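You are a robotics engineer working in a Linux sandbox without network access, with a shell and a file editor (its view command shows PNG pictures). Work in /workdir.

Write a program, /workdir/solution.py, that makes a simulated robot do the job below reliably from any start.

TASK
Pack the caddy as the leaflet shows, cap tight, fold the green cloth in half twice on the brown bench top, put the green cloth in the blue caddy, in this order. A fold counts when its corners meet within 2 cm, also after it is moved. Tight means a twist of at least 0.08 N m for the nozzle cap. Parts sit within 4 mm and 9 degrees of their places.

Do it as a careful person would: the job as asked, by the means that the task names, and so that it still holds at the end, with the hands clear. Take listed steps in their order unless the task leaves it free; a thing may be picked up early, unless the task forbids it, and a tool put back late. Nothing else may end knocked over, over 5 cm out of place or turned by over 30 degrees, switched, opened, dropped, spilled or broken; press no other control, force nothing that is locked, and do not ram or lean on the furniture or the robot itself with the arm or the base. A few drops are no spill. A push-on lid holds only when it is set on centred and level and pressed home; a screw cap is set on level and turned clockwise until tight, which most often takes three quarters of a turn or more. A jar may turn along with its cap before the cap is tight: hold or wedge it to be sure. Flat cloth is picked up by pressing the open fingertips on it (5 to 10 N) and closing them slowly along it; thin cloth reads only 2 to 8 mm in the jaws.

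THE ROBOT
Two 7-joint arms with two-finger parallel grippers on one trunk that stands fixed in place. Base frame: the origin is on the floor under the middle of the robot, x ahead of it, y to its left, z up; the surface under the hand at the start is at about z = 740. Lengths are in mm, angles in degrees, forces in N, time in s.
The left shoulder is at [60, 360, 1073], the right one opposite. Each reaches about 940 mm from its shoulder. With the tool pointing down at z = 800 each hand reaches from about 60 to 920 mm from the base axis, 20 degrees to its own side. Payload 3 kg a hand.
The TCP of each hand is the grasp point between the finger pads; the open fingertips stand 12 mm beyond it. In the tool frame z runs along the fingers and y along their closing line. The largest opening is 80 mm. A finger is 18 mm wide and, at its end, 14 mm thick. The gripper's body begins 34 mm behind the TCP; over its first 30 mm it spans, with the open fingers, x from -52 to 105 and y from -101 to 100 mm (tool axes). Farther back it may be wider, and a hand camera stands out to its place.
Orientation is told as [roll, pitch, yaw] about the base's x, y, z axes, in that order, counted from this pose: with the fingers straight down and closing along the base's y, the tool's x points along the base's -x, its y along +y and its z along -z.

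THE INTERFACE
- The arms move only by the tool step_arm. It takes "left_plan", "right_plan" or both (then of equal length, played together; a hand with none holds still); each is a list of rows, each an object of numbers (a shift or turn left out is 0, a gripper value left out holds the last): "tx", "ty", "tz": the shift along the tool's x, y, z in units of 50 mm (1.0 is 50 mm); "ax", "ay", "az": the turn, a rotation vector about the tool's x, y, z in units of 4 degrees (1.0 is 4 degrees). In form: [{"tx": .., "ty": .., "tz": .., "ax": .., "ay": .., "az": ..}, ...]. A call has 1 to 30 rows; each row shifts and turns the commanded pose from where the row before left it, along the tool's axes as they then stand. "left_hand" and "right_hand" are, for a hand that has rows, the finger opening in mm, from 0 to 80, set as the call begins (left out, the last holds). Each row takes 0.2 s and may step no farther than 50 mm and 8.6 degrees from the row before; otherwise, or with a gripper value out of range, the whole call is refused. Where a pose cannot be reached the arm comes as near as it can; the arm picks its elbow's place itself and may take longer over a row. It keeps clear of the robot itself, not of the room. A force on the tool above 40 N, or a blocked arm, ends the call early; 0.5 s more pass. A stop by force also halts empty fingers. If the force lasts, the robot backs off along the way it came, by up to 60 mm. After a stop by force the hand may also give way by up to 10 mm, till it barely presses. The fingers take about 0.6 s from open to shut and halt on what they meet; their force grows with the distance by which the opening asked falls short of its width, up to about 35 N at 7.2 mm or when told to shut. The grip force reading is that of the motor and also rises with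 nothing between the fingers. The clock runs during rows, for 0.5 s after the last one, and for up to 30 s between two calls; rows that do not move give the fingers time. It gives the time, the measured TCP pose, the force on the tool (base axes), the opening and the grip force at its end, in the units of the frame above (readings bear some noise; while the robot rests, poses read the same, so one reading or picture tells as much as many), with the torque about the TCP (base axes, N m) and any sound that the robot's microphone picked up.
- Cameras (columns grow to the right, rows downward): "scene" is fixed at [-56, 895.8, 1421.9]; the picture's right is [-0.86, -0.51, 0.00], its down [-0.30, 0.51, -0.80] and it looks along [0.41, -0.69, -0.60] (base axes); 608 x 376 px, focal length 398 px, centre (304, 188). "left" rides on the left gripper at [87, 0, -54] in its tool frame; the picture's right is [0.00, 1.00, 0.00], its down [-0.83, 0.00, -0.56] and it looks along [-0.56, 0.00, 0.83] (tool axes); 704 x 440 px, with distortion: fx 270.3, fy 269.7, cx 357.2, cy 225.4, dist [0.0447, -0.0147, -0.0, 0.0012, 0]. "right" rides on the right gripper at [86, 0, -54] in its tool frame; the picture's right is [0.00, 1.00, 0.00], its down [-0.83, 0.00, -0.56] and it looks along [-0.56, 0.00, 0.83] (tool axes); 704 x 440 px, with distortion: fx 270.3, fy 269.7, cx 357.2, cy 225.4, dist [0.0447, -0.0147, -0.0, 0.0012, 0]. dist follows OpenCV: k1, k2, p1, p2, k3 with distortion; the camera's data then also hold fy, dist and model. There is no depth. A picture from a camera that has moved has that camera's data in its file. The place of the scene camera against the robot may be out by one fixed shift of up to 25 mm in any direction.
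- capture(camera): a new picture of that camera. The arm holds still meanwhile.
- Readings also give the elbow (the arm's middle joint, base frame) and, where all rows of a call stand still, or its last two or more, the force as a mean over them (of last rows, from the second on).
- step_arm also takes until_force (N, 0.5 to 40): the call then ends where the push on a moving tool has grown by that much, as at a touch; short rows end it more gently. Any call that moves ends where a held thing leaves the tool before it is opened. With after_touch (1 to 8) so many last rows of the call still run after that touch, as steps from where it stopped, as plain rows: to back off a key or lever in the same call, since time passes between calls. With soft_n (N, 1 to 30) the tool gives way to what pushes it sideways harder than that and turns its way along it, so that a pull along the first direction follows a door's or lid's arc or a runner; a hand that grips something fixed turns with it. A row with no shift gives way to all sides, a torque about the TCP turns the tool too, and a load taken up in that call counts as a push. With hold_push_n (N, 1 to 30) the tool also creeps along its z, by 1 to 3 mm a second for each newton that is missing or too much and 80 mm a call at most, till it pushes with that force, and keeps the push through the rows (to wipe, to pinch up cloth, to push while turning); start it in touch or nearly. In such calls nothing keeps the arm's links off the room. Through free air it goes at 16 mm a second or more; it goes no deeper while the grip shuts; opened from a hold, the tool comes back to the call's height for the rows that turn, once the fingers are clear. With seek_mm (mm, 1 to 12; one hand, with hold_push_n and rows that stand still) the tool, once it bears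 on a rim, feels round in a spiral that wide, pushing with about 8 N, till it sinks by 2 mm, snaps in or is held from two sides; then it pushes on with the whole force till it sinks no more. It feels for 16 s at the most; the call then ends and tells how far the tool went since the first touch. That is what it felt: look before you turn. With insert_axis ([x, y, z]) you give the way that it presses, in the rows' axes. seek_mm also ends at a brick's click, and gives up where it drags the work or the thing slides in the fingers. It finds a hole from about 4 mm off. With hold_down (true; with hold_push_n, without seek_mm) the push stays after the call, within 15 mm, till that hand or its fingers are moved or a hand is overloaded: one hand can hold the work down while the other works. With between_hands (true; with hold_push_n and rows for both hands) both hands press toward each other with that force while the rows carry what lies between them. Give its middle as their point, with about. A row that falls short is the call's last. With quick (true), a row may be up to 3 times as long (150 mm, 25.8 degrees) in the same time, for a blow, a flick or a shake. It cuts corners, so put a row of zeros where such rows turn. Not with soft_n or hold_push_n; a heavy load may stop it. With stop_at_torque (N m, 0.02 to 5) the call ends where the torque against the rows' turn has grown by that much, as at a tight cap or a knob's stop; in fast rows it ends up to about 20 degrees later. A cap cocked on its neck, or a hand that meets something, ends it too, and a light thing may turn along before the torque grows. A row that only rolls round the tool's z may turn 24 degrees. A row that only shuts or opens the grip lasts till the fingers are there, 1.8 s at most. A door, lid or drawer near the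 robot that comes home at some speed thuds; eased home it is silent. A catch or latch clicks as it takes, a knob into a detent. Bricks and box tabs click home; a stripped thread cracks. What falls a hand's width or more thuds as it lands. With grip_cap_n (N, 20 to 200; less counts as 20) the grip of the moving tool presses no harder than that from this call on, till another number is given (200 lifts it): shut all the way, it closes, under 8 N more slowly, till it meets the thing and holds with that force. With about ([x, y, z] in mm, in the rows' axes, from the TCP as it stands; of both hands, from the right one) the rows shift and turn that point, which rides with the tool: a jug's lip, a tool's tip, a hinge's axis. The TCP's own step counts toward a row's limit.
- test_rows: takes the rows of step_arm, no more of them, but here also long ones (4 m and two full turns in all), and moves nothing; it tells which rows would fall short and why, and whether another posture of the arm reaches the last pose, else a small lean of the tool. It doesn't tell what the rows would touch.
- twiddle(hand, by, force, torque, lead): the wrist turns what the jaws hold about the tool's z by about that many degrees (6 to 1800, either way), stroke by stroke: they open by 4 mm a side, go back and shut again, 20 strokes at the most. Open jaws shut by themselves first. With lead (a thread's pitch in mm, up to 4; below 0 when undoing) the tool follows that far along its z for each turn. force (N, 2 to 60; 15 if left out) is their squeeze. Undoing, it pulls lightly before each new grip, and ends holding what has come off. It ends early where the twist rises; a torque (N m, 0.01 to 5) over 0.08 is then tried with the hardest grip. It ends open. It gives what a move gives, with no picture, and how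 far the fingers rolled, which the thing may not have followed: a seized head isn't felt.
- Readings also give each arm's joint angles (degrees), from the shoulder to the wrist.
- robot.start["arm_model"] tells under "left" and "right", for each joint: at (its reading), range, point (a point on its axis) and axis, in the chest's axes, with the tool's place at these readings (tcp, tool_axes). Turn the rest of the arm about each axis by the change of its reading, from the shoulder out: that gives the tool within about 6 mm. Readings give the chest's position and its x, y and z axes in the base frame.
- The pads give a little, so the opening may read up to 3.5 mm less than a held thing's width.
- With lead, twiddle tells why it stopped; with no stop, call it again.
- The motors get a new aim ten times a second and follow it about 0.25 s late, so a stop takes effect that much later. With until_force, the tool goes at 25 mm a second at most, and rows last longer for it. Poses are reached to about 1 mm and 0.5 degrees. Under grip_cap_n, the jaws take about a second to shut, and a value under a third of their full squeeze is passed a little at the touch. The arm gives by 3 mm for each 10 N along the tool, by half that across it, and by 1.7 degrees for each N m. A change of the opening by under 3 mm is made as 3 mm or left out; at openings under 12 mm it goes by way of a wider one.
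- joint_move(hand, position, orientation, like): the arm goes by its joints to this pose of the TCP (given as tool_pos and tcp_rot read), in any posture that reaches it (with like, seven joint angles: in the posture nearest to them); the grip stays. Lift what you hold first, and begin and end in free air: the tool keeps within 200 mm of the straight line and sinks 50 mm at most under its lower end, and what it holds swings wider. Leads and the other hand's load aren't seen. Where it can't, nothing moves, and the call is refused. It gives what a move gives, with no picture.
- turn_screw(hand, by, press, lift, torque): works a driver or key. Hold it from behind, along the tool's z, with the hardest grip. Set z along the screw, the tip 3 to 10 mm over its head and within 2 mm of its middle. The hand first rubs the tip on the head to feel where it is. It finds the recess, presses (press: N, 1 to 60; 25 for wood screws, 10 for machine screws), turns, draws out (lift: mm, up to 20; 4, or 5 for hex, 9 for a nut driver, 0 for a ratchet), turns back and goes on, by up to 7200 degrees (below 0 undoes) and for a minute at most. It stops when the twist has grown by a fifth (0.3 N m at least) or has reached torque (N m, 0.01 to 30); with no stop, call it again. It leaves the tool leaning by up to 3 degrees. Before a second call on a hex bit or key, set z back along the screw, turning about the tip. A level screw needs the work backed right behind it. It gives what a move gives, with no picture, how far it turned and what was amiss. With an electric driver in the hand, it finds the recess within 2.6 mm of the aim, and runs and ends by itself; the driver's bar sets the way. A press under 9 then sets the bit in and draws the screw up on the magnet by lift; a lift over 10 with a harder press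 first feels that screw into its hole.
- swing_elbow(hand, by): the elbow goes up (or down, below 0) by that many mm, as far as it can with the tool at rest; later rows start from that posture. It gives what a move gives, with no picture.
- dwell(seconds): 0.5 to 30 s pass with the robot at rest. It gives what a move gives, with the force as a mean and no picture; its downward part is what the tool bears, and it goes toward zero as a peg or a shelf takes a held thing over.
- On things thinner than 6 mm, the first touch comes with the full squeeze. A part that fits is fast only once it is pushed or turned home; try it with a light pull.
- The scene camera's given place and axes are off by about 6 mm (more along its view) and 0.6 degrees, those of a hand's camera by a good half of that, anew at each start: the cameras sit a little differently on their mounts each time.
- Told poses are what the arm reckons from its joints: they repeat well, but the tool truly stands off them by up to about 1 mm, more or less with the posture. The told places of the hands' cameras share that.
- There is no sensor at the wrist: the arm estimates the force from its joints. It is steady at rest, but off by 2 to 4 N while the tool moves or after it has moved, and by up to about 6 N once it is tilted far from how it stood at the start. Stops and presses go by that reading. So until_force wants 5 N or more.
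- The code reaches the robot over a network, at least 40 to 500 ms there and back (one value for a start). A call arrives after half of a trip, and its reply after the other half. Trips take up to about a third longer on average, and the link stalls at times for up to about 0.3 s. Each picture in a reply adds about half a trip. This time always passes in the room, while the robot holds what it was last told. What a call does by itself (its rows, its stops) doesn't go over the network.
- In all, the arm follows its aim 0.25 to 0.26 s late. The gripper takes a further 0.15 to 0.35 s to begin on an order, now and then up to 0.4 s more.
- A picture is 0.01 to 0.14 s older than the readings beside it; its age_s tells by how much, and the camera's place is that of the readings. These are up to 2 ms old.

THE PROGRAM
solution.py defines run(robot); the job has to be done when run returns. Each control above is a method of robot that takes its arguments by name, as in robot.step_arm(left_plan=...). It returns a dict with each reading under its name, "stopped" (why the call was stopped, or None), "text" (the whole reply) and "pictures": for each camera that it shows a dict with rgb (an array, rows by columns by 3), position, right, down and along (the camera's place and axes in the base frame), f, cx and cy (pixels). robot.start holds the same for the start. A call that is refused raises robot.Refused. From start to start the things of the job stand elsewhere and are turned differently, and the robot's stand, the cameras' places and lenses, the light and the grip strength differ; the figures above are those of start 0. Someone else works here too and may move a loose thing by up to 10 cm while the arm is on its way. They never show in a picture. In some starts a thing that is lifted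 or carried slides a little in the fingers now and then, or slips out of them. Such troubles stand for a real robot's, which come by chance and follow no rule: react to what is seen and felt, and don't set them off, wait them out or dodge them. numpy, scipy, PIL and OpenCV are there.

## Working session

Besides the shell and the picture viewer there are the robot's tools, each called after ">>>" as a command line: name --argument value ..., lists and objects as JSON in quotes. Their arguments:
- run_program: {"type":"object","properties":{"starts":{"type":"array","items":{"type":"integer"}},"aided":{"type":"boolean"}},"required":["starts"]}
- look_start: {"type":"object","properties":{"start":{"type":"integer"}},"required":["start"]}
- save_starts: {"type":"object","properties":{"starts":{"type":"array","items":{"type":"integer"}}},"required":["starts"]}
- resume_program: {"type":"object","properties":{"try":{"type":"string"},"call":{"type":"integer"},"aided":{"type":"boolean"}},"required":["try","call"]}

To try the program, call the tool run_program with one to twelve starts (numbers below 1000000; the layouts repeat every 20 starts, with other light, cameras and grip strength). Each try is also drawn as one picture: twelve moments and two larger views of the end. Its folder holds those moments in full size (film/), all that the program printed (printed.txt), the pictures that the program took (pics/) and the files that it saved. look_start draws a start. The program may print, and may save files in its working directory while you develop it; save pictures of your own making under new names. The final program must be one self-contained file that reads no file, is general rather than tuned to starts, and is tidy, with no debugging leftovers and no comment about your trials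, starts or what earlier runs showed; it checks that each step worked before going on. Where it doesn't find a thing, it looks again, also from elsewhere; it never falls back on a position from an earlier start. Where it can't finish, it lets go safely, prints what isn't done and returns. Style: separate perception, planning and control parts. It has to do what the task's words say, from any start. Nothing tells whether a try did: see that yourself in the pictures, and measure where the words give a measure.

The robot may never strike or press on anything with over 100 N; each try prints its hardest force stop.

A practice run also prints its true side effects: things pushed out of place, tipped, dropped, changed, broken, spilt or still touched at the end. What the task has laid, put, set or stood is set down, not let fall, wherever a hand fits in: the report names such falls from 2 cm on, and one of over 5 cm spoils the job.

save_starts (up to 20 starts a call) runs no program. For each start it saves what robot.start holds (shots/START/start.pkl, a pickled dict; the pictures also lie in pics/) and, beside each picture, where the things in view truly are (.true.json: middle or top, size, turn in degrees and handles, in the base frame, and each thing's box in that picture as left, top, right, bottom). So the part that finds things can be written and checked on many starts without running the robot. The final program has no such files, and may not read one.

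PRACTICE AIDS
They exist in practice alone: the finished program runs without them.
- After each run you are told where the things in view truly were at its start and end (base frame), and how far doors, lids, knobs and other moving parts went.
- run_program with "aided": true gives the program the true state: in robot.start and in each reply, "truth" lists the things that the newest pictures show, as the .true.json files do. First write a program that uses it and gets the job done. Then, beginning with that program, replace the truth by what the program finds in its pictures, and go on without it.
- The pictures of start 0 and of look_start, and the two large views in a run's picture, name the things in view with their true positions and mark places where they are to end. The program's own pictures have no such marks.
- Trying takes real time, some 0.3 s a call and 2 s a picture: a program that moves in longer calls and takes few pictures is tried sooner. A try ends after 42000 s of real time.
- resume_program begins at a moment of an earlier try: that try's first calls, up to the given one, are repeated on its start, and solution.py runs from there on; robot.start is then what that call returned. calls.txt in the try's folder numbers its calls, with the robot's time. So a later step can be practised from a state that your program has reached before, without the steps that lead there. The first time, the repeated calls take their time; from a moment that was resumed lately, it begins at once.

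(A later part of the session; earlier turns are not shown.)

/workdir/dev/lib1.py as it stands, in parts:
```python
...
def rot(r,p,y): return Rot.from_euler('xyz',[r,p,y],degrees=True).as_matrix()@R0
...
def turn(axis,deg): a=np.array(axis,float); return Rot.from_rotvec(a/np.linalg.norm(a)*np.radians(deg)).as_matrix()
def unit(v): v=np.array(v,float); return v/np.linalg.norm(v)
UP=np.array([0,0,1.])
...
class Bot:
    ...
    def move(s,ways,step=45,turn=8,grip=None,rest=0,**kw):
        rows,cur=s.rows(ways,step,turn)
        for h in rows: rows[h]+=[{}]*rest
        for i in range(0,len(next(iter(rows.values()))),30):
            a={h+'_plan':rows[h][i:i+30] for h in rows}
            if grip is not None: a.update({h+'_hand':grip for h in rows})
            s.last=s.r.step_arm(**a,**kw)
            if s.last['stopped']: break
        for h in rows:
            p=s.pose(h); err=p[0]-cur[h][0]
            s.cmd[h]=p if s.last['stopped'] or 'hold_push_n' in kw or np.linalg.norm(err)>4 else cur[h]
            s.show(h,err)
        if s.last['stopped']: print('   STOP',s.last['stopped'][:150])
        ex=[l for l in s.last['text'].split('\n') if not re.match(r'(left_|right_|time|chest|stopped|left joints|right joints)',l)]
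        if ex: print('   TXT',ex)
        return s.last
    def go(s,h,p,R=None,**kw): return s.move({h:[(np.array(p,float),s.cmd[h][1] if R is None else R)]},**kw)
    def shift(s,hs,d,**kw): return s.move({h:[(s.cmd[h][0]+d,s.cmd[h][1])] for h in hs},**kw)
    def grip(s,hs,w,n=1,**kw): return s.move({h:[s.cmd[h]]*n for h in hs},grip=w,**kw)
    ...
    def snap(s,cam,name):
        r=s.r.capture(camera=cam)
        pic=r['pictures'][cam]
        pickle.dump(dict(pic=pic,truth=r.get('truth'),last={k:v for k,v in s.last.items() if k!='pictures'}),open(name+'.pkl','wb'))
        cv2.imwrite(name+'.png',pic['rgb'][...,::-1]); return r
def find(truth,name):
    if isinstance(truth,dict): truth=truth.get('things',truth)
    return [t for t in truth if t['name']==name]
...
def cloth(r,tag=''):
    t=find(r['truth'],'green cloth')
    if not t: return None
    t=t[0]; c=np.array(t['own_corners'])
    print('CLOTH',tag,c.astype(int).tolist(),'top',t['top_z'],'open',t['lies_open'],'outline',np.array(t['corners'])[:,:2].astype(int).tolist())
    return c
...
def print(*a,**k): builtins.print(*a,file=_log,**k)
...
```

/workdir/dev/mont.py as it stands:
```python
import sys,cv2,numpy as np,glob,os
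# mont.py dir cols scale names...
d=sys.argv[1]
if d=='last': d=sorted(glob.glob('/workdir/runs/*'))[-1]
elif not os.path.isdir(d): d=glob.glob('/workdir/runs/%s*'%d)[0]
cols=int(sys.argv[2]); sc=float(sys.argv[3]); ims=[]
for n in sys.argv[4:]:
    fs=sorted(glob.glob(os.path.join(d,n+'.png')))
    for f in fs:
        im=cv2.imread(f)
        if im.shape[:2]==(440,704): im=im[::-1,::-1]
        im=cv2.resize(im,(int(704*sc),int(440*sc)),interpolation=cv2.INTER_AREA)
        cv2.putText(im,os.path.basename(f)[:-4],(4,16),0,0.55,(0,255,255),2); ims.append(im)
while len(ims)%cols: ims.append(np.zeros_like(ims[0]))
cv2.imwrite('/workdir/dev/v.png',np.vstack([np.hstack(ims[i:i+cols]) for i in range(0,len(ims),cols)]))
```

>>> run_program --starts '[0,20,40,60]' --aided true

```text
start 0: the program ran to its end; ended at 44 s after 30 calls; force stops 2, the hardest at 53 N; side effects: none; picture: runs/006_start0/film.png
truly, at the start (base frame, mm): square bottle middle [741.0, -323.0, 795.0], turned -169.0 degrees; round brush middle [453.0, -270.0, 808.0], turned -90.0 degrees; flat pencil middle [407.0, -270.0, 806.0], turned -90.0 degrees; clamp pad middle [301.0, -324.0, 770.0], turned -11.0 degrees; clamp pad middle [604.0, -280.0, 770.0], turned -74.0 degrees; nozzle cap middle [601.0, -163.0, 755.0], turned -84.0 degrees; green cloth middle [484.0, 323.0, 741.0], its own corners [[299.0, 512.0, 741.0], [262.0, 192.0, 741.0], [662.0, 142.0, 741.0], [698.0, 462.0, 741.0]], 100% lying open; brown bench top top [595.0, 135.0, 740.0], turned -90.0 degrees; blue caddy top [420.0, -25.0, 746.0], turned -90.0 degrees; tip block middle [563.0, -390.0, 760.0], turned -90.0 degrees; root block middle [578.0, -465.0, 757.0], turned -90.0 degrees; green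 rib middle [371.0, -372.0, 761.0], turned -90.0 degrees; blue caddy middle [420.0, -60.0, 761.0], turned -90.0 degrees; leaflet middle [793.0, -24.0, 873.0], turned -90.0 degrees; black rib middle [366.0, -409.0, 761.0], turned -90.0 degrees; hinge bracket middle [548.0, -520.0, 754.0], turned -90.0 degrees
truly, at the end (base frame, mm): round brush middle [453.0, -270.0, 808.0], turned -90.0 degrees; flat pencil middle [407.0, -270.0, 806.0], turned -90.0 degrees; clamp pad middle [301.0, -324.0, 770.0], turned -11.0 degrees; clamp pad middle [604.0, -280.0, 770.0], turned -74.0 degrees; green cloth middle [453.0, 144.0, 757.0], its own corners [[446.0, 134.0, 743.0], [383.0, 137.0, 747.0], [321.0, 81.0, 754.0], [463.0, 224.0, 741.0]], 24% lying open; brown bench top top [595.0, 135.0, 740.0], turned -90.0 degrees; blue caddy top [420.0, -25.0, 746.0], turned -90.0 degrees; blue caddy middle [420.0, -60.0, 761.0], turned -90.0 degrees; upright c-clamp middle [570.0, 648.0, 793.0], turned -90.0 degrees; clamp screw middle [587.0, 648.0, 831.0], turned -90.0 degrees; star knob middle [455.0, 680.0, 750.0], turned -90.0 degrees; iron weight middle [355.0, 675.0, 770.0], turned -90.0 degrees; upright c-clamp middle [570.0, 723.0, 793.0], turned -90.0 degrees; clamp screw middle [587.0, 723.0, 831.0], turned -90.0 degrees; star knob middle [455.0, 755.0, 750.0], turned -90.0 degrees; leaflet middle [793.0, -24.0, 873.0], turned -90.0 degrees

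start 20: the program ran to its end; ended at 31 s after 21 calls; force stops 3, the hardest at 71 N; side effects: wk cloth is still touched; picture: runs/006_start20/film.png
truly, at the start (base frame, mm): square bottle middle [741.0, -323.0, 795.0], turned -169.0 degrees; round brush middle [453.0, -270.0, 808.0], turned -90.0 degrees; flat pencil middle [407.0, -270.0, 806.0], turned -90.0 degrees; clamp pad middle [301.0, -324.0, 770.0], turned -11.0 degrees; clamp pad middle [604.0, -280.0, 770.0], turned -74.0 degrees; nozzle cap middle [601.0, -163.0, 755.0], turned -84.0 degrees; green cloth middle [484.0, 323.0, 741.0], its own corners [[299.0, 512.0, 741.0], [262.0, 192.0, 741.0], [662.0, 142.0, 741.0], [698.0, 462.0, 741.0]], 100% lying open; brown bench top top [595.0, 135.0, 740.0], turned -90.0 degrees; blue caddy top [420.0, -25.0, 746.0], turned -90.0 degrees; tip block middle [563.0, -390.0, 760.0], turned -90.0 degrees; leaflet middle [793.0, -24.0, 873.0], turned -90.0 degrees; root block middle [578.0, -465.0, 757.0], turned -90.0 degrees; blue caddy middle [420.0, -60.0, 761.0], turned -90.0 degrees; hinge bracket middle [548.0, -520.0, 754.0], turned -90.0 degrees; green rib middle [371.0, -372.0, 761.0], turned -90.0 degrees; black rib middle [366.0, -409.0, 761.0], turned -90.0 degrees
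truly, at the end (base frame, mm): square bottle middle [741.0, -323.0, 795.0], turned -169.0 degrees; round brush middle [453.0, -270.0, 808.0], turned -90.0 degrees; clamp pad middle [604.0, -280.0, 770.0], turned -74.0 degrees; nozzle cap middle [601.0, -163.0, 755.0], turned -84.0 degrees; green cloth middle [467.0, 314.0, 744.0], its own corners [[278.0, 492.0, 741.0], [317.0, 195.0, 782.0], [635.0, 132.0, 741.0], [677.0, 451.0, 741.0]], 95% lying open; brown bench top top [595.0, 135.0, 740.0], turned -90.0 degrees; blue caddy top [420.0, -25.0, 746.0], turned -90.0 degrees; blue caddy middle [420.0, -60.0, 761.0], turned -90.0 degrees

start 40: the program ran to its end; ended at 42 s after 34 calls; force stops 3, the hardest at 66 N; side effects: none; picture: runs/006_start40/film.png
truly, at the start (base frame, mm): square bottle middle [741.0, -323.0, 795.0], turned -169.0 degrees; round brush middle [453.0, -270.0, 808.0], turned -90.0 degrees; flat pencil middle [407.0, -270.0, 806.0], turned -90.0 degrees; clamp pad middle [301.0, -324.0, 770.0], turned -11.0 degrees; clamp pad middle [604.0, -280.0, 770.0], turned -74.0 degrees; nozzle cap middle [601.0, -163.0, 755.0], turned -84.0 degrees; green cloth middle [484.0, 323.0, 741.0], its own corners [[299.0, 512.0, 741.0], [262.0, 192.0, 741.0], [662.0, 142.0, 741.0], [698.0, 462.0, 741.0]], 100% lying open; brown bench top top [595.0, 135.0, 740.0], turned -90.0 degrees; blue caddy top [420.0, -25.0, 746.0], turned -90.0 degrees; blue caddy middle [420.0, -60.0, 761.0], turned -90.0 degrees; leaflet middle [793.0, -24.0, 873.0], turned -90.0 degrees; tip block middle [563.0, -390.0, 760.0], turned -90.0 degrees; green rib middle [371.0, -372.0, 761.0], turned -90.0 degrees; black rib middle [366.0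, -409.0, 761.0], turned -90.0 degrees; red rib middle [377.0, -446.0, 761.0], turned -90.0 degrees; root block middle [578.0, -465.0, 757.0], turned -90.0 degrees
truly, at the end (base frame, mm): square bottle middle [741.0, -323.0, 795.0], turned -169.0 degrees; round brush middle [453.0, -270.0, 808.0], turned -90.0 degrees; flat pencil middle [407.0, -270.0, 806.0], turned -90.0 degrees; clamp pad middle [301.0, -324.0, 770.0], turned -11.0 degrees; clamp pad middle [604.0, -280.0, 770.0], turned -74.0 degrees; nozzle cap middle [601.0, -163.0, 755.0], turned -84.0 degrees; green cloth middle [470.0, 264.0, 743.0], its own corners [[375.0, 420.0, 742.0], [372.0, 116.0, 741.0], [387.0, 105.0, 741.0], [379.0, 425.0, 741.0]], 49% lying open; brown bench top top [595.0, 135.0, 740.0], turned -90.0 degrees; blue caddy middle [420.0, -60.0, 761.0], turned -90.0 degrees; upright c-clamp middle [570.0, 648.0, 793.0], turned -90.0 degrees; star knob middle [455.0, 680.0, 750.0], turned -90.0 degrees; iron weight middle [355.0, 675.0, 770.0], turned -90.0 degrees; star knob middle [455.0, 755.0, 750.0], turned -90.0 degrees; leaflet middle [793.0, -24.0, 873.0], turned -90.0 degrees; hold-down bar middle [495.0, 843.0, 748.0], turned -90.0 degrees

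start 60: the program ran to its end; ended at 28 s after 19 calls; force stops 3, the hardest at 102 N; side effects: none; picture: runs/006_start60/film.png
truly, at the start (base frame, mm): square bottle middle [741.0, -323.0, 795.0], turned -169.0 degrees; round brush middle [453.0, -270.0, 808.0], turned -90.0 degrees; flat pencil middle [407.0, -270.0, 806.0], turned -90.0 degrees; clamp pad middle [301.0, -324.0, 770.0], turned -11.0 degrees; clamp pad middle [604.0, -280.0, 770.0], turned -74.0 degrees; nozzle cap middle [601.0, -163.0, 755.0], turned -84.0 degrees; green cloth middle [484.0, 323.0, 741.0], its own corners [[299.0, 512.0, 741.0], [262.0, 192.0, 741.0], [662.0, 142.0, 741.0], [698.0, 462.0, 741.0]], 100% lying open; brown bench top top [595.0, 135.0, 740.0], turned -90.0 degrees; blue caddy top [420.0, -25.0, 746.0], turned -90.0 degrees; tip block middle [563.0, -390.0, 760.0], turned -90.0 degrees; root block middle [578.0, -465.0, 757.0], turned -90.0 degrees; leaflet middle [793.0, -24.0, 873.0], turned -90.0 degrees; hinge bracket middle [548.0, -520.0, 754.0], turned -90.0 degrees; blue caddy middle [420.0, -60.0, 761.0], turned -90.0 degrees; green rib middle [371.0, -372.0, 761.0], turned -90.0 degrees; black rib middle [366.0, -409.0, 761.0], turned -90.0 degrees
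truly, at the end (base frame, mm): square bottle middle [741.0, -323.0, 795.0], turned -169.0 degrees; round brush middle [453.0, -270.0, 808.0], turned -90.0 degrees; clamp pad middle [604.0, -280.0, 770.0], turned -74.0 degrees; nozzle cap middle [601.0, -163.0, 755.0], turned -84.0 degrees; green cloth middle [483.0, 322.0, 741.0], its own corners [[296.0, 508.0, 741.0], [264.0, 191.0, 741.0], [662.0, 143.0, 741.0], [696.0, 463.0, 741.0]], 100% lying open; brown bench top top [595.0, 135.0, 740.0], turned -90.0 degrees; blue caddy top [420.0, -25.0, 746.0], turned -90.0 degrees; iron weight middle [355.0, 675.0, 770.0], turned -90.0 degrees; star knob middle [455.0, 680.0, 750.0], turned -90.0 degrees; upright c-clamp middle [570.0, 648.0, 793.0], turned -90.0 degrees; clamp screw middle [587.0, 648.0, 831.0], turned -90.0 degrees; upright c-clamp middle [570.0, 723.0, 793.0], turned -90.0 degrees; blue caddy middle [420.0, -60.0, 761.0], turned -90.0 degrees; clamp screw middle [587.0, 723.0, 831.0], turned -90.0 degrees
```

```bash
cd /workdir; for d in $(ls -d runs/006*); do echo $d; grep -vE "^t " $d/log.txt | sed 's/outline.*//;s/np.float64//g' | cut -c1-200;  grep -B2 -m2 CLOTH $d/log.txt | tail -3 | head -2| cut -c1-170; done
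```

```text
runs/006_start0
CLOTH  [[299, 512, 741], [262, 192, 741], [662, 142, 741], [698, 462, 741]] top 741.0 open 1.0 
variant 40 28 12 90 10 [0]
   press {'left': ((0.0), [0.0, 0.0, 0.0], (756.5)), 'right': ((0.0), [0.0, 0.0, 0.0], (756.5))}
   press {'left': ((-0.2), [0.03, 0.01, 0.01], (755.3)), 'right': ((0.2), [-0.07, 0.08, 0.08], (755.3))}
   press {'left': ((-0.9), [0.08, -0.05, -0.01], (754.1)), 'right': ((0.5), [-0.09, 0.06, 0.06], (754.1))}
   press {'left': ((2.2), [0.11, 0.08, 0.0], (752.9)), 'right': ((1.8), [-0.16, 0.01, 0.1], (752.9))}
   press {'left': ((20.7), [-0.12, -0.01, -0.1], (751.8)), 'right': ((2.8), [-0.22, -0.16, 0.1], (751.7))}
   press {'left': ((7.3), [0.14, -0.17, -0.2], (751.8)), 'right': ((3.9), [-0.24, -0.3, 0.09], (750.7))}
   press {'left': ((-0.2), [-0.05, 0.0, -0.23], (751.4)), 'right': ((11.8), [-0.4, -0.17, 0.07], (749.8))}
   STOP stopped in row 2 (left hand): the force on the tool passed its limit at 53 N (the readings are from after the stop); the commanded pose is now the mea
   TXT ['stops so far: 1, the hardest at 53 N']
   press {'left': ((0.0), [-0.13, -0.02, -0.07], (754.6)), 'right': ((1.6), [-0.38, -0.05, 0.07], (753.6))}
   TXT ['stops so far: 1, the hardest at 53 N']
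   press {'left': ((2.9), [-0.11, -0.03, -0.11], (753.4)), 'right': ((2.3), [-0.35, -0.27, 0.03], (752.4))}
   STOP stopped in row 2 (left hand): the force on the tool passed its limit at 52 N (the readings are from after the stop); the commanded pose is now the mea
   TXT ['stops so far: 2, the hardest at 53 N']
   press {'left': ((3.9), [0.03, -0.14, -0.1], (754.1)), 'right': ((-1.7), [-0.23, -0.12, 0.09], (754.2))}
   TXT ['stops so far: 2, the hardest at 53 N']
   TXT ['stops so far: 2, the hardest at 53 N']
CLOTH  [[286, 500, 741], [277, 194, 741], [619, 118, 741], [681, 433, 741]] top 756.0 open 0.98 
   TXT ['stops so far: 2, the hardest at 53 N']
CLOTH  [[282, 491, 741], [318, 197, 779], [621, 117, 741], [679, 434, 741]] top 804.0 open 0.93 
   TXT ['stops so far: 2, the hardest at 53 N']
CLOTH  [[354, 124, 853], [329, 126, 1111], [296, 81, 781], [462, 228, 741]] top 1135.0 open 0.25 
   TXT ['stops so far: 2, the hardest at 53 N']
CLOTH  [[451, 137, 743], [583, 126, 892], [319, 81, 756], [463, 224, 741]] top 916.0 open 0.3 
   TXT ['stops so far: 2, the hardest at 53 N']
CLOTH  [[446, 134, 744], [392, 126, 749], [321, 81, 754], [463, 223, 741]] top 802.0 open 0.24 
   TXT ['stops so far: 2, the hardest at 53 N']
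   TXT ['stops so far: 2, the hardest at 53 N']
CLOTH  [[446, 134, 743], [383, 137, 747], [321, 81, 754], [463, 224, 741]] top 801.0 open 0.24 
t 21.7 (133) r [291.9, 201.5, 753.5] [-0.2, -0.3, 83.0] e [0.9 0.8 0.5] F [0.2, -2.0, 5.6] w 2.8 4.4 q [ 46  43  20 111 -28  31   3]
   TXT ['stops so far: 2, the hardest at 53 N']
runs/006_start20
CLOTH  [[299, 512, 741], [262, 192, 741], [662, 142, 741], [698, 462, 741]] top 741.0 open 1.0 
variant 40 28 12 90 10 [33, 26, 19, 12, 0]
   press {'left': ((0.0), [0.0, 0.0, 0.0], (756.5)), 'right': ((0.0), [0.0, 0.0, 0.0], (756.5))}
   press {'left': ((-0.3), [-0.09, -0.03, 0.03], (755.3)), 'right': ((0.0), [0.15, -0.15, -0.05], (755.3))}
   press {'left': ((-0.3), [-0.18, -0.01, -0.07], (754.1)), 'right': ((0.4), [-0.05, 0.0, -0.08], (754.1))}
   press {'left': ((2.9), [-0.1, -0.05, -0.12], (752.9)), 'right': ((1.5), [-0.15, 0.01, 0.02], (752.9))}
   press {'left': ((22.9), [-0.12, -0.12, -0.18], (751.9)), 'right': ((3.9), [-0.04, 0.12, -0.07], (751.7))}
   press {'left': ((0.6), [-0.05, -0.07, -0.15], (751.9)), 'right': ((4.7), [-0.04, 0.08, -0.27], (750.8))}
   STOP stopped in row 2 (left hand): the force on the tool passed its limit at 71 N (the readings are from after the stop); the commanded pose is now the mea
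   TXT ['stops so far: 1, the hardest at 71 N']
   press {'left': ((3.4), [0.12, 0.04, -0.13], (754.1)), 'right': ((1.4), [-0.14, 0.1, -0.24], (754.2))}
   TXT ['stops so far: 1, the hardest at 71 N']
   press {'left': ((5.4), [-0.02, 0.07, -0.04], (753.2)), 'right': ((2.7), [-0.22, 0.17, -0.02], (753.0))}
   TXT ['stops so far: 1, the hardest at 71 N']
   press {'left': ((30.4), [0.03, 0.16, -0.18], (752.5)), 'right': ((2.8), [-0.02, 0.0, -0.25], (752.0))}
   STOP stopped in row 1 (left hand): the force on the tool passed its limit at 55 N (the readings are from after the stop); the commanded pose is now the mea
   TXT ['stops so far: 2, the hardest at 71 N']
   press {'left': ((-1.3), [-0.01, 0.09, -0.17], (754.9)), 'right': ((0.9), [0.0, 0.14, -0.1], (754.1))}
   TXT ['stops so far: 2, the hardest at 71 N']
   TXT ['stops so far: 2, the hardest at 71 N']
   TXT ['stops so far: 2, the hardest at 71 N']
   STOP stopped in row 1 (left hand): the force on the tool passed its limit at 49 N (the readings are from after the stop); the commanded pose is now the mea
   TXT ['stops so far: 3, the hardest at 71 N']
   TXT ['stops so far: 3, the hardest at 71 N']
   TXT ['stops so far: 3, the hardest at 71 N']
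CLOTH  [[291, 504, 741], [275, 193, 741], [635, 132, 741], [679, 451, 741]] top 754.0 open 0.99 
   TXT ['stops so far: 3, the hardest at 71 N']
CLOTH  [[278, 492, 741], [317, 195, 782], [635, 132, 741], [677, 451, 741]] top 805.0 open 0.95 
t 28.6 (177) r [291.1, 201.0, 754.6] [0.0, 0.3, 82.9] e [0.2 0.2 0.5] F [0.2, -0.3, 1.9] w 3.1 6.0 q [ 46  43  20 111 -27  32   3]
   TXT ['stops so far: 3, the hardest at 71 N']
runs/006_start40
CLOTH  [[299, 512, 741], [262, 192, 741], [662, 142, 741], [698, 462, 741]] top 741.0 open 1.0 
variant 40 28 12 90 18 [33, 26, 19, 12, 0]
   press {'left': ((0.0), [0.0, 0.0, 0.0], (756.5)), 'right': ((0.0), [0.0, 0.0, 0.0], (756.5))}
   press {'left': ((-0.9), [0.01, 0.03, 0.04], (755.3)), 'right': ((0.1), [0.2, -0.03, -0.03], (755.3))}
   press {'left': ((-0.3), [0.09, 0.08, 0.02], (754.1)), 'right': ((0.8), [0.07, 0.12, -0.07], (754.1))}
   press {'left': ((1.7), [0.11, 0.05, 0.02], (752.9)), 'right': ((0.5), [-0.03, 0.1, -0.05], (752.9))}
   press {'left': ((2.9), [-0.05, 0.08, -0.05], (751.7)), 'right': ((3.5), [-0.03, 0.05, -0.09], (751.7))}
   press {'left': ((0.4), [0.09, 0.04, -0.15], (754.5)), 'right': ((14.4), [-0.1, 0.06, -0.05], (750.5))}
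   STOP stopped in row 1 (left hand): the force on the tool passed its limit at 50 N (the readings are from after the stop); the commanded pose is now the mea
   TXT ['stops so far: 1, the hardest at 50 N']
   press {'left': ((0.5), [0.13, 0.1, -0.11], (754.8)), 'right': ((2.7), [0.04, -0.03, 0.09], (754.0))}
   TXT ['stops so far: 1, the hardest at 50 N']
   press {'left': ((0.5), [0.11, 0.07, -0.14], (753.6)), 'right': ((6.7), [-0.1, -0.03, -0.02], (752.8))}
   STOP stopped in row 2 (left hand): the force on the tool passed its limit at 55 N (the readings are from after the stop); the commanded pose is now the mea
   TXT ['stops so far: 2, the hardest at 55 N']
   press {'left': ((0.7), [-0.1, 0.15, -0.11], (755.0)), 'right': ((1.6), [-0.04, 0.15, -0.11], (754.1))}
   TXT ['stops so far: 2, the hardest at 55 N']
   press {'left': ((1.0), [-0.06, 0.11, -0.1], (753.8)), 'right': ((3.4), [0.19, 0.1, -0.07], (752.9))}
   STOP stopped in row 2 (left hand): the force on the tool passed its limit at 66 N (the readings are from after the stop); the commanded pose is now the mea
   TXT ['stops so far: 3, the hardest at 66 N']
   TXT ['stops so far: 3, the hardest at 66 N']
   TXT ['stops so far: 3, the hardest at 66 N']
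   TXT ['stops so far: 3, the hardest at 66 N']
   TXT ['stops so far: 3, the hardest at 66 N']
   TXT ['stops so far: 3, the hardest at 66 N']
CLOTH  [[316, 508, 741], [275, 195, 741], [638, 141, 741], [678, 460, 741]] top 754.0 open 0.96 
   TXT ['stops so far: 3, the hardest at 66 N']
CLOTH  [[353, 507, 785], [323, 194, 775], [638, 141, 741], [678, 460, 741]] top 802.0 open 0.86 
   TXT ['stops so far: 3, the hardest at 66 N']
CLOTH  [[325, 436, 1117], [328, 123, 1109], [351, 106, 773], [368, 427, 770]] top 1134.0 open 0.12 
   TXT ['stops so far: 3, the hardest at 66 N']
CLOTH  [[580, 436, 897], [583, 124, 891], [388, 104, 741], [379, 426, 741]] top 915.0 open 0.59 
   TXT ['stops so far: 3, the hardest at 66 N']
CLOTH  [[394, 437, 745], [394, 126, 743], [388, 106, 741], [379, 426, 741]] top 763.0 open 0.49 
   TXT ['stops so far: 3, the hardest at 66 N']
   TXT ['stops so far: 3, the hardest at 66 N']
CLOTH  [[375, 420, 742], [372, 116, 741], [387, 105, 741], [379, 425, 741]] top 757.0 open 0.49 
t 25.5 (154) r [292.3, 202.7, 754.5] [-0.2, -0.2, 83.1] e [0.1 1.  0.3] F [0.3, 1.8, 3.2] w 2.5 14.0 q [ 48  43  19 111 -26  31   2]
   TXT ['stops so far: 3, the hardest at 66 N']
runs/006_start60
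CLOTH  [[299, 512, 741], [262, 192, 741], [662, 142, 741], [698, 462, 741]] top 741.0 open 1.0 
variant 40 12 28 0 14 [30, 20, 0]
   press {'left': ((0.0), [0.0, 0.0, 0.0], (756.5)), 'right': ((0.0), [0.0, 0.0, 0.0], (756.5))}
   press {'left': ((0.0), [0.01, 0.05, 0.0], (755.3)), 'right': ((0.7), [0.02, 0.02, 0.04], (755.3))}
   press {'left': ((0.4), [0.04, 0.12, 0.06], (754.1)), 'right': ((0.7), [0.04, 0.05, 0.1], (754.1))}
   press {'left': ((3.5), [0.06, 0.2, -0.01], (752.9)), 'right': ((2.5), [0.06, 0.05, 0.1], (752.9))}
   press {'left': ((3.5), [0.11, -0.32, -0.09], (751.7)), 'right': ((2.0), [-0.07, -0.19, 0.02], (751.7))}
   STOP stopped in row 1 (left hand): the force on the tool passed its limit at 48 N (the readings are from after the stop); the commanded pose is now the mea
   TXT ['stops so far: 1, the hardest at 48 N']
   press {'left': ((1.0), [0.03, -0.04, -0.11], (754.0)), 'right': ((-0.1), [0.09, -0.13, 0.11], (754.3))}
   TXT ['stops so far: 1, the hardest at 48 N']
   press {'left': ((0.7), [-0.16, 0.14, -0.12], (752.8)), 'right': ((2.1), [0.2, -0.01, 0.01], (753.1))}
   STOP stopped in row 2 (left hand): the force on the tool passed its limit at 85 N (the readings are from after the stop); the commanded pose is now the mea
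   TXT ['stops so far: 2, the hardest at 85 N']
   press {'left': ((0.0), [-0.02, 0.06, -0.04], (754.9)), 'right': ((0.8), [0.14, 0.0, 0.03], (754.2))}
   TXT ['stops so far: 2, the hardest at 85 N']
   press {'left': ((14.6), [-0.09, -0.08, -0.02], (753.7)), 'right': ((2.0), [0.15, 0.0, -0.13], (753.0))}
   TXT ['stops so far: 2, the hardest at 85 N']
   press {'left': ((32.6), [-0.34, 0.27, -0.12], (753.7)), 'right': ((2.4), [0.11, -0.08, 0.0], (751.8))}
   STOP stopped in row 2 (left hand): the force on the tool passed its limit at 102 N (the readings are from after the stop); the commanded pose is now the me
   TXT ['stops so far: 3, the hardest at 102 N']
   TXT ['stops so far: 3, the hardest at 102 N']
   TXT ['stops so far: 3, the hardest at 102 N']
   TXT ['stops so far: 3, the hardest at 102 N']
CLOTH  [[296, 508, 741], [264, 198, 741], [662, 143, 741], [696, 463, 741]] top 741.0 open 1.0 
   TXT ['stops so far: 3, the hardest at 102 N']
CLOTH  [[296, 508, 741], [264, 191, 741], [662, 143, 741], [696, 463, 741]] top 741.0 open 1.0 
t 25.7 (153) r [278.1, 219.7, 754.0] [0.0, 0.0, -7.0] e [ 0.  -0.2  0. ] F [-1.0, 0.1, 2.2] w 0.5 0.9 q [ 56  42  12 109 -17  30  87]
   TXT ['stops so far: 3, the hardest at 102 N']
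```

```bash
cd /workdir; python3 dev/mont.py 006_start40 4 0.62 'a[3-6]' 'b[3-6]'
```

```text
(no output)
```

View /workdir/dev/v.png

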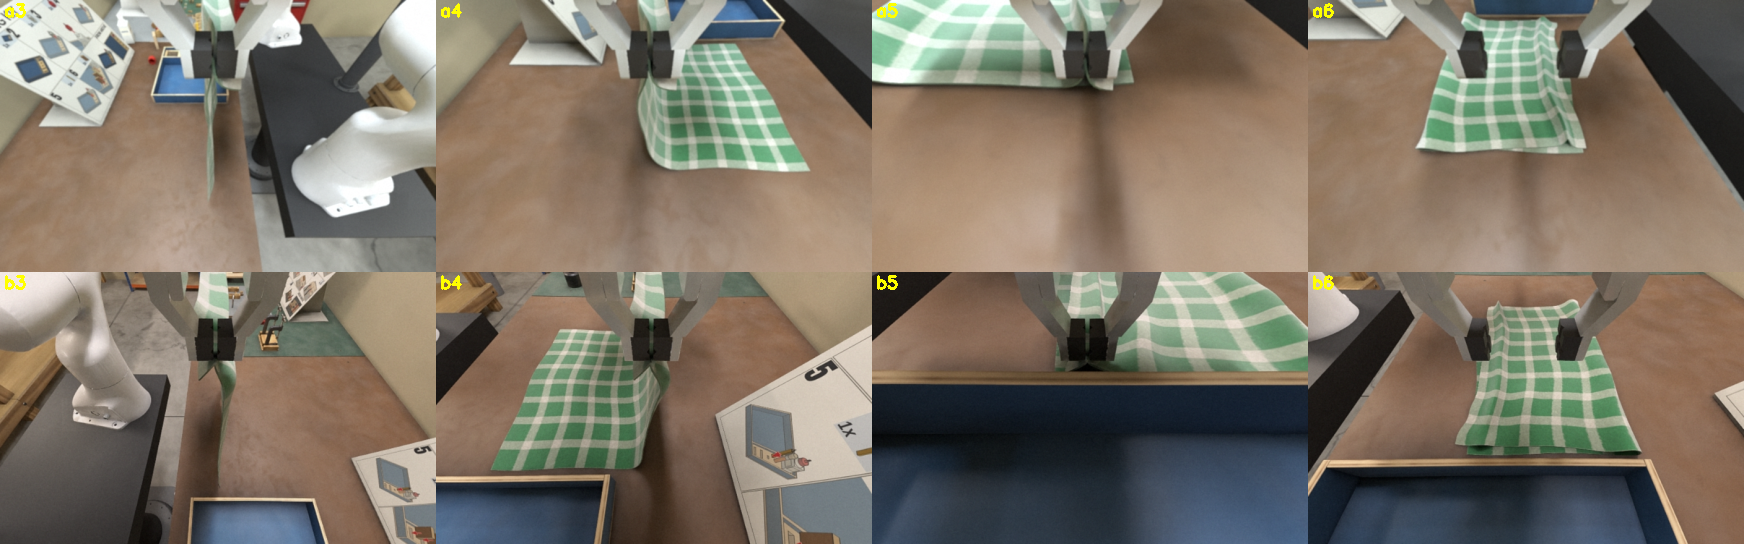

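```bash
cd /workdir; sed -i "s/        if ex: print('   TXT',ex)/        ex=[l for l in ex if not l.startswith('stops so far')]\n        if ex: print('   TXT',ex)/" dev/lib1.py; cat > dev/e6.py <<'E'
SH={'left':np.array([60,360.]),'right':np.array([60,-360.])}
def yaw_to(b,h,p,yaw):
    """go with explicit yaw unwinding"""
    y0=b.yaw[h]; n=int(max(1,np.ceil(abs(yaw-y0)/60))); p0=b.cmd[h][0]
    b.yaw[h]=yaw
    return [(p0+(p-p0)*k/6,rot(0,0,y0+(yaw-y0)*k/6)) for k in range(1,7)]
def pinch(b,spots,tag,op=40,F=7):
    hs=list(spots)
    b.move({h:yaw_to(b,h,np.array([*spots[h][0][:2],860.]),spots[h][1]) for h in hs},grip=op)
    b.move({h:[(np.array([*spots[h][0][:2],z]),b.cmd[h][1]) for z in (780,762)] for h in hs})
    for h in hs:
        b.go(h,b.cmd[h][0]-UP*14,step=1.5,until_force=5)
    b.grip(hs,0,n=5,hold_push_n=F)
    for h in hs: b.snap(h,tag+h[0])
def pair(b,poses,**kw):
    """poses: (right hand position, direction of the left hand from it in degrees)"""
    d=b.cmd['left'][0]-b.cmd['right'][0]; W=np.linalg.norm(d[:2]); a0=np.degrees(np.arctan2(d[1],d[0]))
    p0=b.cmd['right'][0]; ways={h:[] for h in H}; R={h:b.cmd[h][1] for h in H}; ap=a0
    for p,a in poses:
        p=np.array(p,float); n=int(max(1,np.ceil(abs(a-ap)/5)))
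        for k in range(1,n+1):
            q=p0+(p-p0)*k/n; ak=ap+(a-ap)*k/n; T=turn(UP,ak-a0)
            ways['right'].append((q,T@R['right'])); ways['left'].append((q+turn(UP,ak)@[W,0,0],T@R['left']))
        p0,ap=p,a
    for h in H: b.yaw[h]+=ap-a0
    b.move(ways,**kw)
def heading(b):
    d=b.cmd['left'][0]-b.cmd['right'][0]; return np.degrees(np.arctan2(d[1],d[0]))
def both(b,tag):
    b.snap('left',tag+'l'); return cloth(b.snap('right',tag+'r'),tag)
def release(b,tag):
    b.grip(H,40); b.shift(H,UP*110); return both(b,tag)
def run(robot):
    b=Bot(robot); b.yaw={h:0 for h in H}
    A,B,C,D=cloth(robot.start)
    if A[1]<B[1] or C[0]<B[0]:
        cs=sorted([A,B,C,D],key=lambda c:c[0]); B,A=sorted(cs[:2],key=lambda c:c[1]); C,D=sorted(cs[2:],key=lambda c:c[1])
    own=np.array(find(robot.start['truth'],'green cloth')[0]['own_corners']); idx=[int(np.argmin(np.linalg.norm(own-c,axis=1))) for c in (A,B,C,D)]
    cad=[t for t in find(robot.start['truth'],'blue caddy') if 'top' in t][0]['top']; cx,cy=cad[0],cad[1]-35
    wall=cy+148
    ex=unit(C-B); ey=np.cross(UP,ex); th=np.degrees(np.arctan2(ex[1],ex[0]))
    IN,SIDE=31,12
    gl=C+ey*IN-ex*SIDE
    pull=max(0,np.linalg.norm(gl[:2]-SH['left'])-760)*1.1
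    spots={'right':(B+ey*IN+ex*(SIDE+4),th)}
    if pull>0:
        pinch(b,spots,'p0'); b.shift(['right'],UP*20-ex*pull,step=20); spots={}
        A,B,C,D=cloth(b.snap('left','p1'),'pulled')[idx]
        gl=C+ey*IN-ex*SIDE
    spots['left']=(gl,th)
    pinch(b,spots,'a0'); both(b,'a1')
    x0=max(cx-140,410); x1=x0+160; yc=wall+60
    hang=320-IN-20+12
    p=b.cmd['right'][0]; a=heading(b)
    pair(b,[([p[0],p[1],830],a),([min(p[0],380),max(p[1],yc),740+hang+30],a),([x1+45,yc+SIDE,740+hang+30],90)],step=30,rest=2)
    both(b,'a2')
    pair(b,[([x1-15,yc+SIDE,740+hang-10],90),([x0-15,yc+SIDE,740+hang-165],90)],step=20)
    A,B,C,D=both(b,'a3')[idx]
    tg={'right':A+[-34,SIDE,0],'left':D+[-34,-SIDE,0]}
    b.move({h:[(np.array([tg[h][0]+dx,tg[h][1],z]),b.cmd[h][1]) for dx,z in ((-90,835),(-40,795),(0,765))] for h in H},step=20)
    both(b,'a4')
    A,B,C,D=release(b,'a5')[idx]
    print('FOLD1',np.linalg.norm(A-B),np.linalg.norm(C-D))
    far=(A+B)/2; ey=unit((C+D)/2-far); ex=np.cross(ey,UP); th=np.degrees(np.arctan2(ex[1],ex[0]))
    b.shift(['right'],np.array([-100,0,0]))
    pinch(b,{'right':(far+ey*IN-ex*(155-SIDE),th),'left':(far+ey*IN-ex*SIDE,th-180)},'b0'); both(b,'b1')
    hang=400-IN-20+12; yc=wall+35
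    p=b.cmd['right'][0]; a=heading(b)
    pair(b,[([p[0],p[1]+20,830],a),([x0+SIDE,yc+40,740+hang+30],0),([x0+SIDE,yc-45,740+hang+30],0)],step=30,rest=2)
    both(b,'b2')
    pair(b,[([x0+SIDE,yc+15,740+hang-10],0),([x0+SIDE,yc+210,740+hang-205],0)],step=20)
    A,B,C,D=both(b,'b3')[idx]
    W=np.linalg.norm(b.cmd['left'][0]-b.cmd['right'][0])
    t=(C+D)/2+[-SIDE,34,0]; tg={'left':t,'right':t-[W,0,0]}
    b.move({h:[(np.array([tg[h][0],tg[h][1]+dx,z]),b.cmd[h][1]) for dx,z in ((110,855),(45,800),(0,768))] for h in H},step=20)
    both(b,'b4')
    c=release(b,'b5')[idx]
    print('FOLD2',np.linalg.norm(c[:,None]-c[None],axis=2).max())
    m=c.mean(0)
    b.shift(['left'],np.array([0,150,0]))
    pinch(b,{'right':(m+[-IN,SIDE,0],90),'left':(m+[-IN,195-SIDE,0],-90)},'c0'); both(b,'c1')
    hang=160-IN-20+12
    p=b.cmd['right'][0]; a=heading(b); W=np.linalg.norm(b.cmd['left'][0]-p)
    pair(b,[([p[0]-20,p[1],830],a),([p[0]-20,p[1],740+hang+70],90),([cx+W/2,cy+100,740+hang+70],180),([cx+W/2,cy-45-10,740+hang+70],180)],step=25,rest=2)
    both(b,'c2')
    y=cy+35-80
    pair(b,[([cx+W/2,y-10,746+hang+15],180),([cx+W/2,y+12,746+hang-12],180),([cx+W/2,y+160-34,746+28],180)],step=15)
    both(b,'c3')
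    c=release(b,'c4')[idx]
    print('FINAL',np.linalg.norm(c[:,None]-c[None],axis=2).max(),c-[cx,cy+35,0])
E
cat dev/lib1.py dev/e6.py > solution.py
```

```text
(no output)
```

>>> run_program --starts '[0,7,13,15]' --aided true

```text
start 0: the program ran to its end; ended at 115 s after 70 calls; force stops 0; side effects: none; picture: runs/007_start0/film.png
truly, at the start (base frame, mm): square bottle middle [741.0, -323.0, 795.0], turned -169.0 degrees; round brush middle [453.0, -270.0, 808.0], turned -90.0 degrees; flat pencil middle [407.0, -270.0, 806.0], turned -90.0 degrees; clamp pad middle [301.0, -324.0, 770.0], turned -11.0 degrees; clamp pad middle [604.0, -280.0, 770.0], turned -74.0 degrees; nozzle cap middle [601.0, -163.0, 755.0], turned -84.0 degrees; green cloth middle [484.0, 323.0, 741.0], its own corners [[299.0, 512.0, 741.0], [262.0, 192.0, 741.0], [662.0, 142.0, 741.0], [698.0, 462.0, 741.0]], 100% lying open; brown bench top top [595.0, 135.0, 740.0], turned -90.0 degrees; blue caddy top [420.0, -25.0, 746.0], turned -90.0 degrees; tip block middle [563.0, -390.0, 760.0], turned -90.0 degrees; root block middle [578.0, -465.0, 757.0], turned -90.0 degrees; green rib middle [371.0, -372.0, 761.0], turned -90.0 degrees; blue caddy middle [420.0, -60.0, 761.0], turned -90.0 degrees; leaflet middle [793.0, -24.0, 873.0], turned -90.0 degrees; black rib middle [366.0, -409.0, 761.0], turned -90.0 degrees; hinge bracket middle [548.0, -520.0, 754.0], turned -90.0 degrees
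truly, at the end (base frame, mm): square bottle middle [741.0, -323.0, 795.0], turned -169.0 degrees; round brush middle [453.0, -270.0, 808.0], turned -90.0 degrees; flat pencil middle [407.0, -270.0, 806.0], turned -90.0 degrees; clamp pad middle [301.0, -324.0, 770.0], turned -11.0 degrees; clamp pad middle [604.0, -280.0, 770.0], turned -74.0 degrees; nozzle cap middle [601.0, -163.0, 755.0], turned -84.0 degrees; green cloth middle [522.0, 336.0, 744.0], its own corners [[601.0, 134.0, 741.0], [570.0, 137.0, 743.0], [560.0, 529.0, 743.0], [587.0, 532.0, 741.0]], 47% lying open; brown bench top top [595.0, 135.0, 740.0], turned -90.0 degrees; blue caddy top [420.0, -25.0, 746.0], turned -90.0 degrees; blue caddy middle [420.0, -60.0, 761.0], turned -90.0 degrees; leaflet middle [793.0, -24.0, 873.0], turned -90.0 degrees

start 7: the program ran to its end; ended at 109 s after 73 calls; force stops 2, the hardest at 63 N; side effects: none; picture: runs/007_start7/film.png
truly, at the start (base frame, mm): square bottle middle [681.0, -424.0, 795.0], turned -179.0 degrees; round brush middle [503.0, -420.0, 808.0], turned -90.0 degrees; flat pencil middle [457.0, -420.0, 806.0], turned -90.0 degrees; clamp pad middle [312.0, -386.0, 770.0], turned -76.0 degrees; clamp pad middle [664.0, -269.0, 770.0], turned 138.0 degrees; nozzle cap middle [662.0, -332.0, 755.0], turned -161.0 degrees; green cloth middle [566.0, 160.0, 741.0], its own corners [[352.0, 316.0, 741.0], [369.0, -5.0, 741.0], [771.0, 11.0, 741.0], [755.0, 332.0, 741.0]], 100% lying open; brown bench top top [645.0, -15.0, 740.0], turned -90.0 degrees; blue caddy top [470.0, -175.0, 746.0], turned -90.0 degrees; blue caddy middle [470.0, -210.0, 761.0], turned -90.0 degrees; green rib middle [421.0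, -522.0, 761.0], turned -90.0 degrees; black rib middle [416.0, -559.0, 761.0], turned -90.0 degrees; red rib middle [427.0, -596.0, 761.0], turned -90.0 degrees; tip block middle [613.0, -540.0, 760.0], turned -90.0 degrees; blue rib middle [419.0, -633.0, 761.0], turned -90.0 degrees; root block middle [628.0, -615.0, 757.0], turned -90.0 degrees
truly, at the end (base frame, mm): square bottle middle [681.0, -424.0, 795.0], turned -179.0 degrees; round brush middle [503.0, -420.0, 808.0], turned -90.0 degrees; flat pencil middle [457.0, -420.0, 806.0], turned -90.0 degrees; clamp pad middle [312.0, -386.0, 770.0], turned -76.0 degrees; clamp pad middle [664.0, -269.0, 770.0], turned 138.0 degrees; nozzle cap middle [662.0, -332.0, 755.0], turned -161.0 degrees; green cloth middle [566.0, 160.0, 741.0], its own corners [[352.0, 316.0, 741.0], [369.0, -5.0, 741.0], [771.0, 11.0, 741.0], [755.0, 332.0, 741.0]], 100% lying open; brown bench top top [645.0, -15.0, 740.0], turned -90.0 degrees; blue caddy top [470.0, -175.0, 746.0], turned -90.0 degrees; clamp screw middle [637.0, 498.0, 831.0], turned -90.0 degrees; iron weight middle [405.0, 525.0, 770.0], turned -90.0 degrees; upright c-clamp middle [620.0, 498.0, 793.0], turned -90.0 degrees; star knob middle [505.0, 530.0, 750.0], turned -90.0 degrees; clamp screw middle [637.0, 573.0, 831.0], turned -90.0 degrees; upright c-clamp middle [620.0, 573.0, 793.0], turned -90.0 degrees; blue caddy middle [470.0, -210.0, 761.0], turned -90.0 degrees

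start 13: the program ran to its end; ended at 129 s after 75 calls; force stops 0; side effects: none; picture: runs/007_start13/film.png
truly, at the start (base frame, mm): square bottle middle [729.0, -360.0, 795.0], turned -165.0 degrees; round brush middle [603.0, -370.0, 808.0], turned -90.0 degrees; flat pencil middle [557.0, -370.0, 806.0], turned -90.0 degrees; clamp pad middle [746.0, -229.0, 770.0], turned -59.0 degrees; clamp pad middle [546.0, -420.0, 770.0], turned -79.0 degrees; nozzle cap middle [815.0, -379.0, 755.0], turned -36.0 degrees; green cloth middle [689.0, 227.0, 741.0], its own corners [[484.0, 394.0, 741.0], [483.0, 72.0, 741.0], [886.0, 67.0, 741.0], [885.0, 389.0, 741.0]], 100% lying open; brown bench top top [745.0, 35.0, 740.0], turned -90.0 degrees; blue caddy top [570.0, -125.0, 746.0], turned -90.0 degrees; blue caddy middle [570.0, -160.0, 761.0], turned -90.0 degrees; green rib middle [521.0, -472.0, 761.0], turned -90.0 degrees; black rib middle [516.0, -509.0, 761.0], turned -90.0 degrees; red rib middle [527.0, -546.0, 761.0], turned -90.0 degrees; tip block middle [713.0, -490.0, 760.0], turned -90.0 degrees; blue rib middle [519.0, -583.0, 761.0], turned -90.0 degrees; white rib middle [514.0, -620.0, 761.0], turned -90.0 degrees
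truly, at the end (base frame, mm): square bottle middle [729.0, -360.0, 795.0], turned -165.0 degrees; round brush middle [603.0, -370.0, 808.0], turned -90.0 degrees; flat pencil middle [557.0, -370.0, 806.0], turned -90.0 degrees; clamp pad middle [746.0, -229.0, 770.0], turned -59.0 degrees; clamp pad middle [546.0, -420.0, 770.0], turned -79.0 degrees; nozzle cap middle [815.0, -379.0, 755.0], turned -36.0 degrees; green cloth middle [526.0, 156.0, 755.0], its own corners [[603.0, 70.0, 741.0], [578.0, 114.0, 743.0], [489.0, 158.0, 762.0], [485.0, 234.0, 756.0]], 20% lying open; brown bench top top [745.0, 35.0, 740.0], turned -90.0 degrees; blue caddy top [570.0, -125.0, 746.0], turned -90.0 degrees; blue caddy middle [570.0, -160.0, 761.0], turned -90.0 degrees; leaflet middle [970.0, -183.0, 873.0], turned -89.0 degrees

start 15: the program ran to its end; ended at 92 s after 70 calls; force stops 0; side effects: none; picture: runs/007_start15/film.png
truly, at the start (base frame, mm): square bottle middle [729.0, -273.0, 795.0], turned 113.0 degrees; round brush middle [603.0, -270.0, 808.0], turned -90.0 degrees; flat pencil middle [557.0, -270.0, 806.0], turned -90.0 degrees; clamp pad middle [422.0, -254.0, 770.0], turned -122.0 degrees; clamp pad middle [461.0, -320.0, 770.0], turned -52.0 degrees; nozzle cap middle [793.0, -132.0, 755.0], turned 25.0 degrees; green cloth middle [622.0, 318.0, 741.0], its own corners [[439.0, 509.0, 741.0], [398.0, 190.0, 741.0], [797.0, 135.0, 741.0], [838.0, 454.0, 741.0]], 100% lying open; brown bench top top [745.0, 135.0, 740.0], turned -90.0 degrees; blue caddy top [570.0, -25.0, 746.0], turned -90.0 degrees; green rib middle [521.0, -372.0, 761.0], turned -90.0 degrees; blue caddy middle [570.0, -60.0, 761.0],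 turned -90.0 degrees; black rib middle [516.0, -409.0, 761.0], turned -90.0 degrees; red rib middle [527.0, -446.0, 761.0], turned -90.0 degrees; blue rib middle [519.0, -483.0, 761.0], turned -90.0 degrees; white rib middle [514.0, -520.0, 761.0], turned -90.0 degrees; tip block middle [713.0, -390.0, 760.0], turned -90.0 degrees
truly, at the end (base frame, mm): square bottle middle [729.0, -273.0, 795.0], turned 113.0 degrees; flat pencil middle [557.0, -270.0, 806.0], turned -90.0 degrees; clamp pad middle [422.0, -254.0, 770.0], turned -122.0 degrees; clamp pad middle [461.0, -320.0, 770.0], turned -52.0 degrees; nozzle cap middle [793.0, -132.0, 755.0], turned 25.0 degrees; green cloth middle [538.0, 343.0, 745.0], its own corners [[622.0, 142.0, 741.0], [593.0, 144.0, 743.0], [586.0, 538.0, 743.0], [608.0, 539.0, 741.0]], 49% lying open; brown bench top top [745.0, 135.0, 740.0], turned -90.0 degrees; blue caddy top [570.0, -25.0, 746.0], turned -90.0 degrees; blue caddy middle [570.0, -60.0, 761.0], turned -90.0 degrees; leaflet middle [967.0, -59.0, 873.0], turned -92.0 degrees
```

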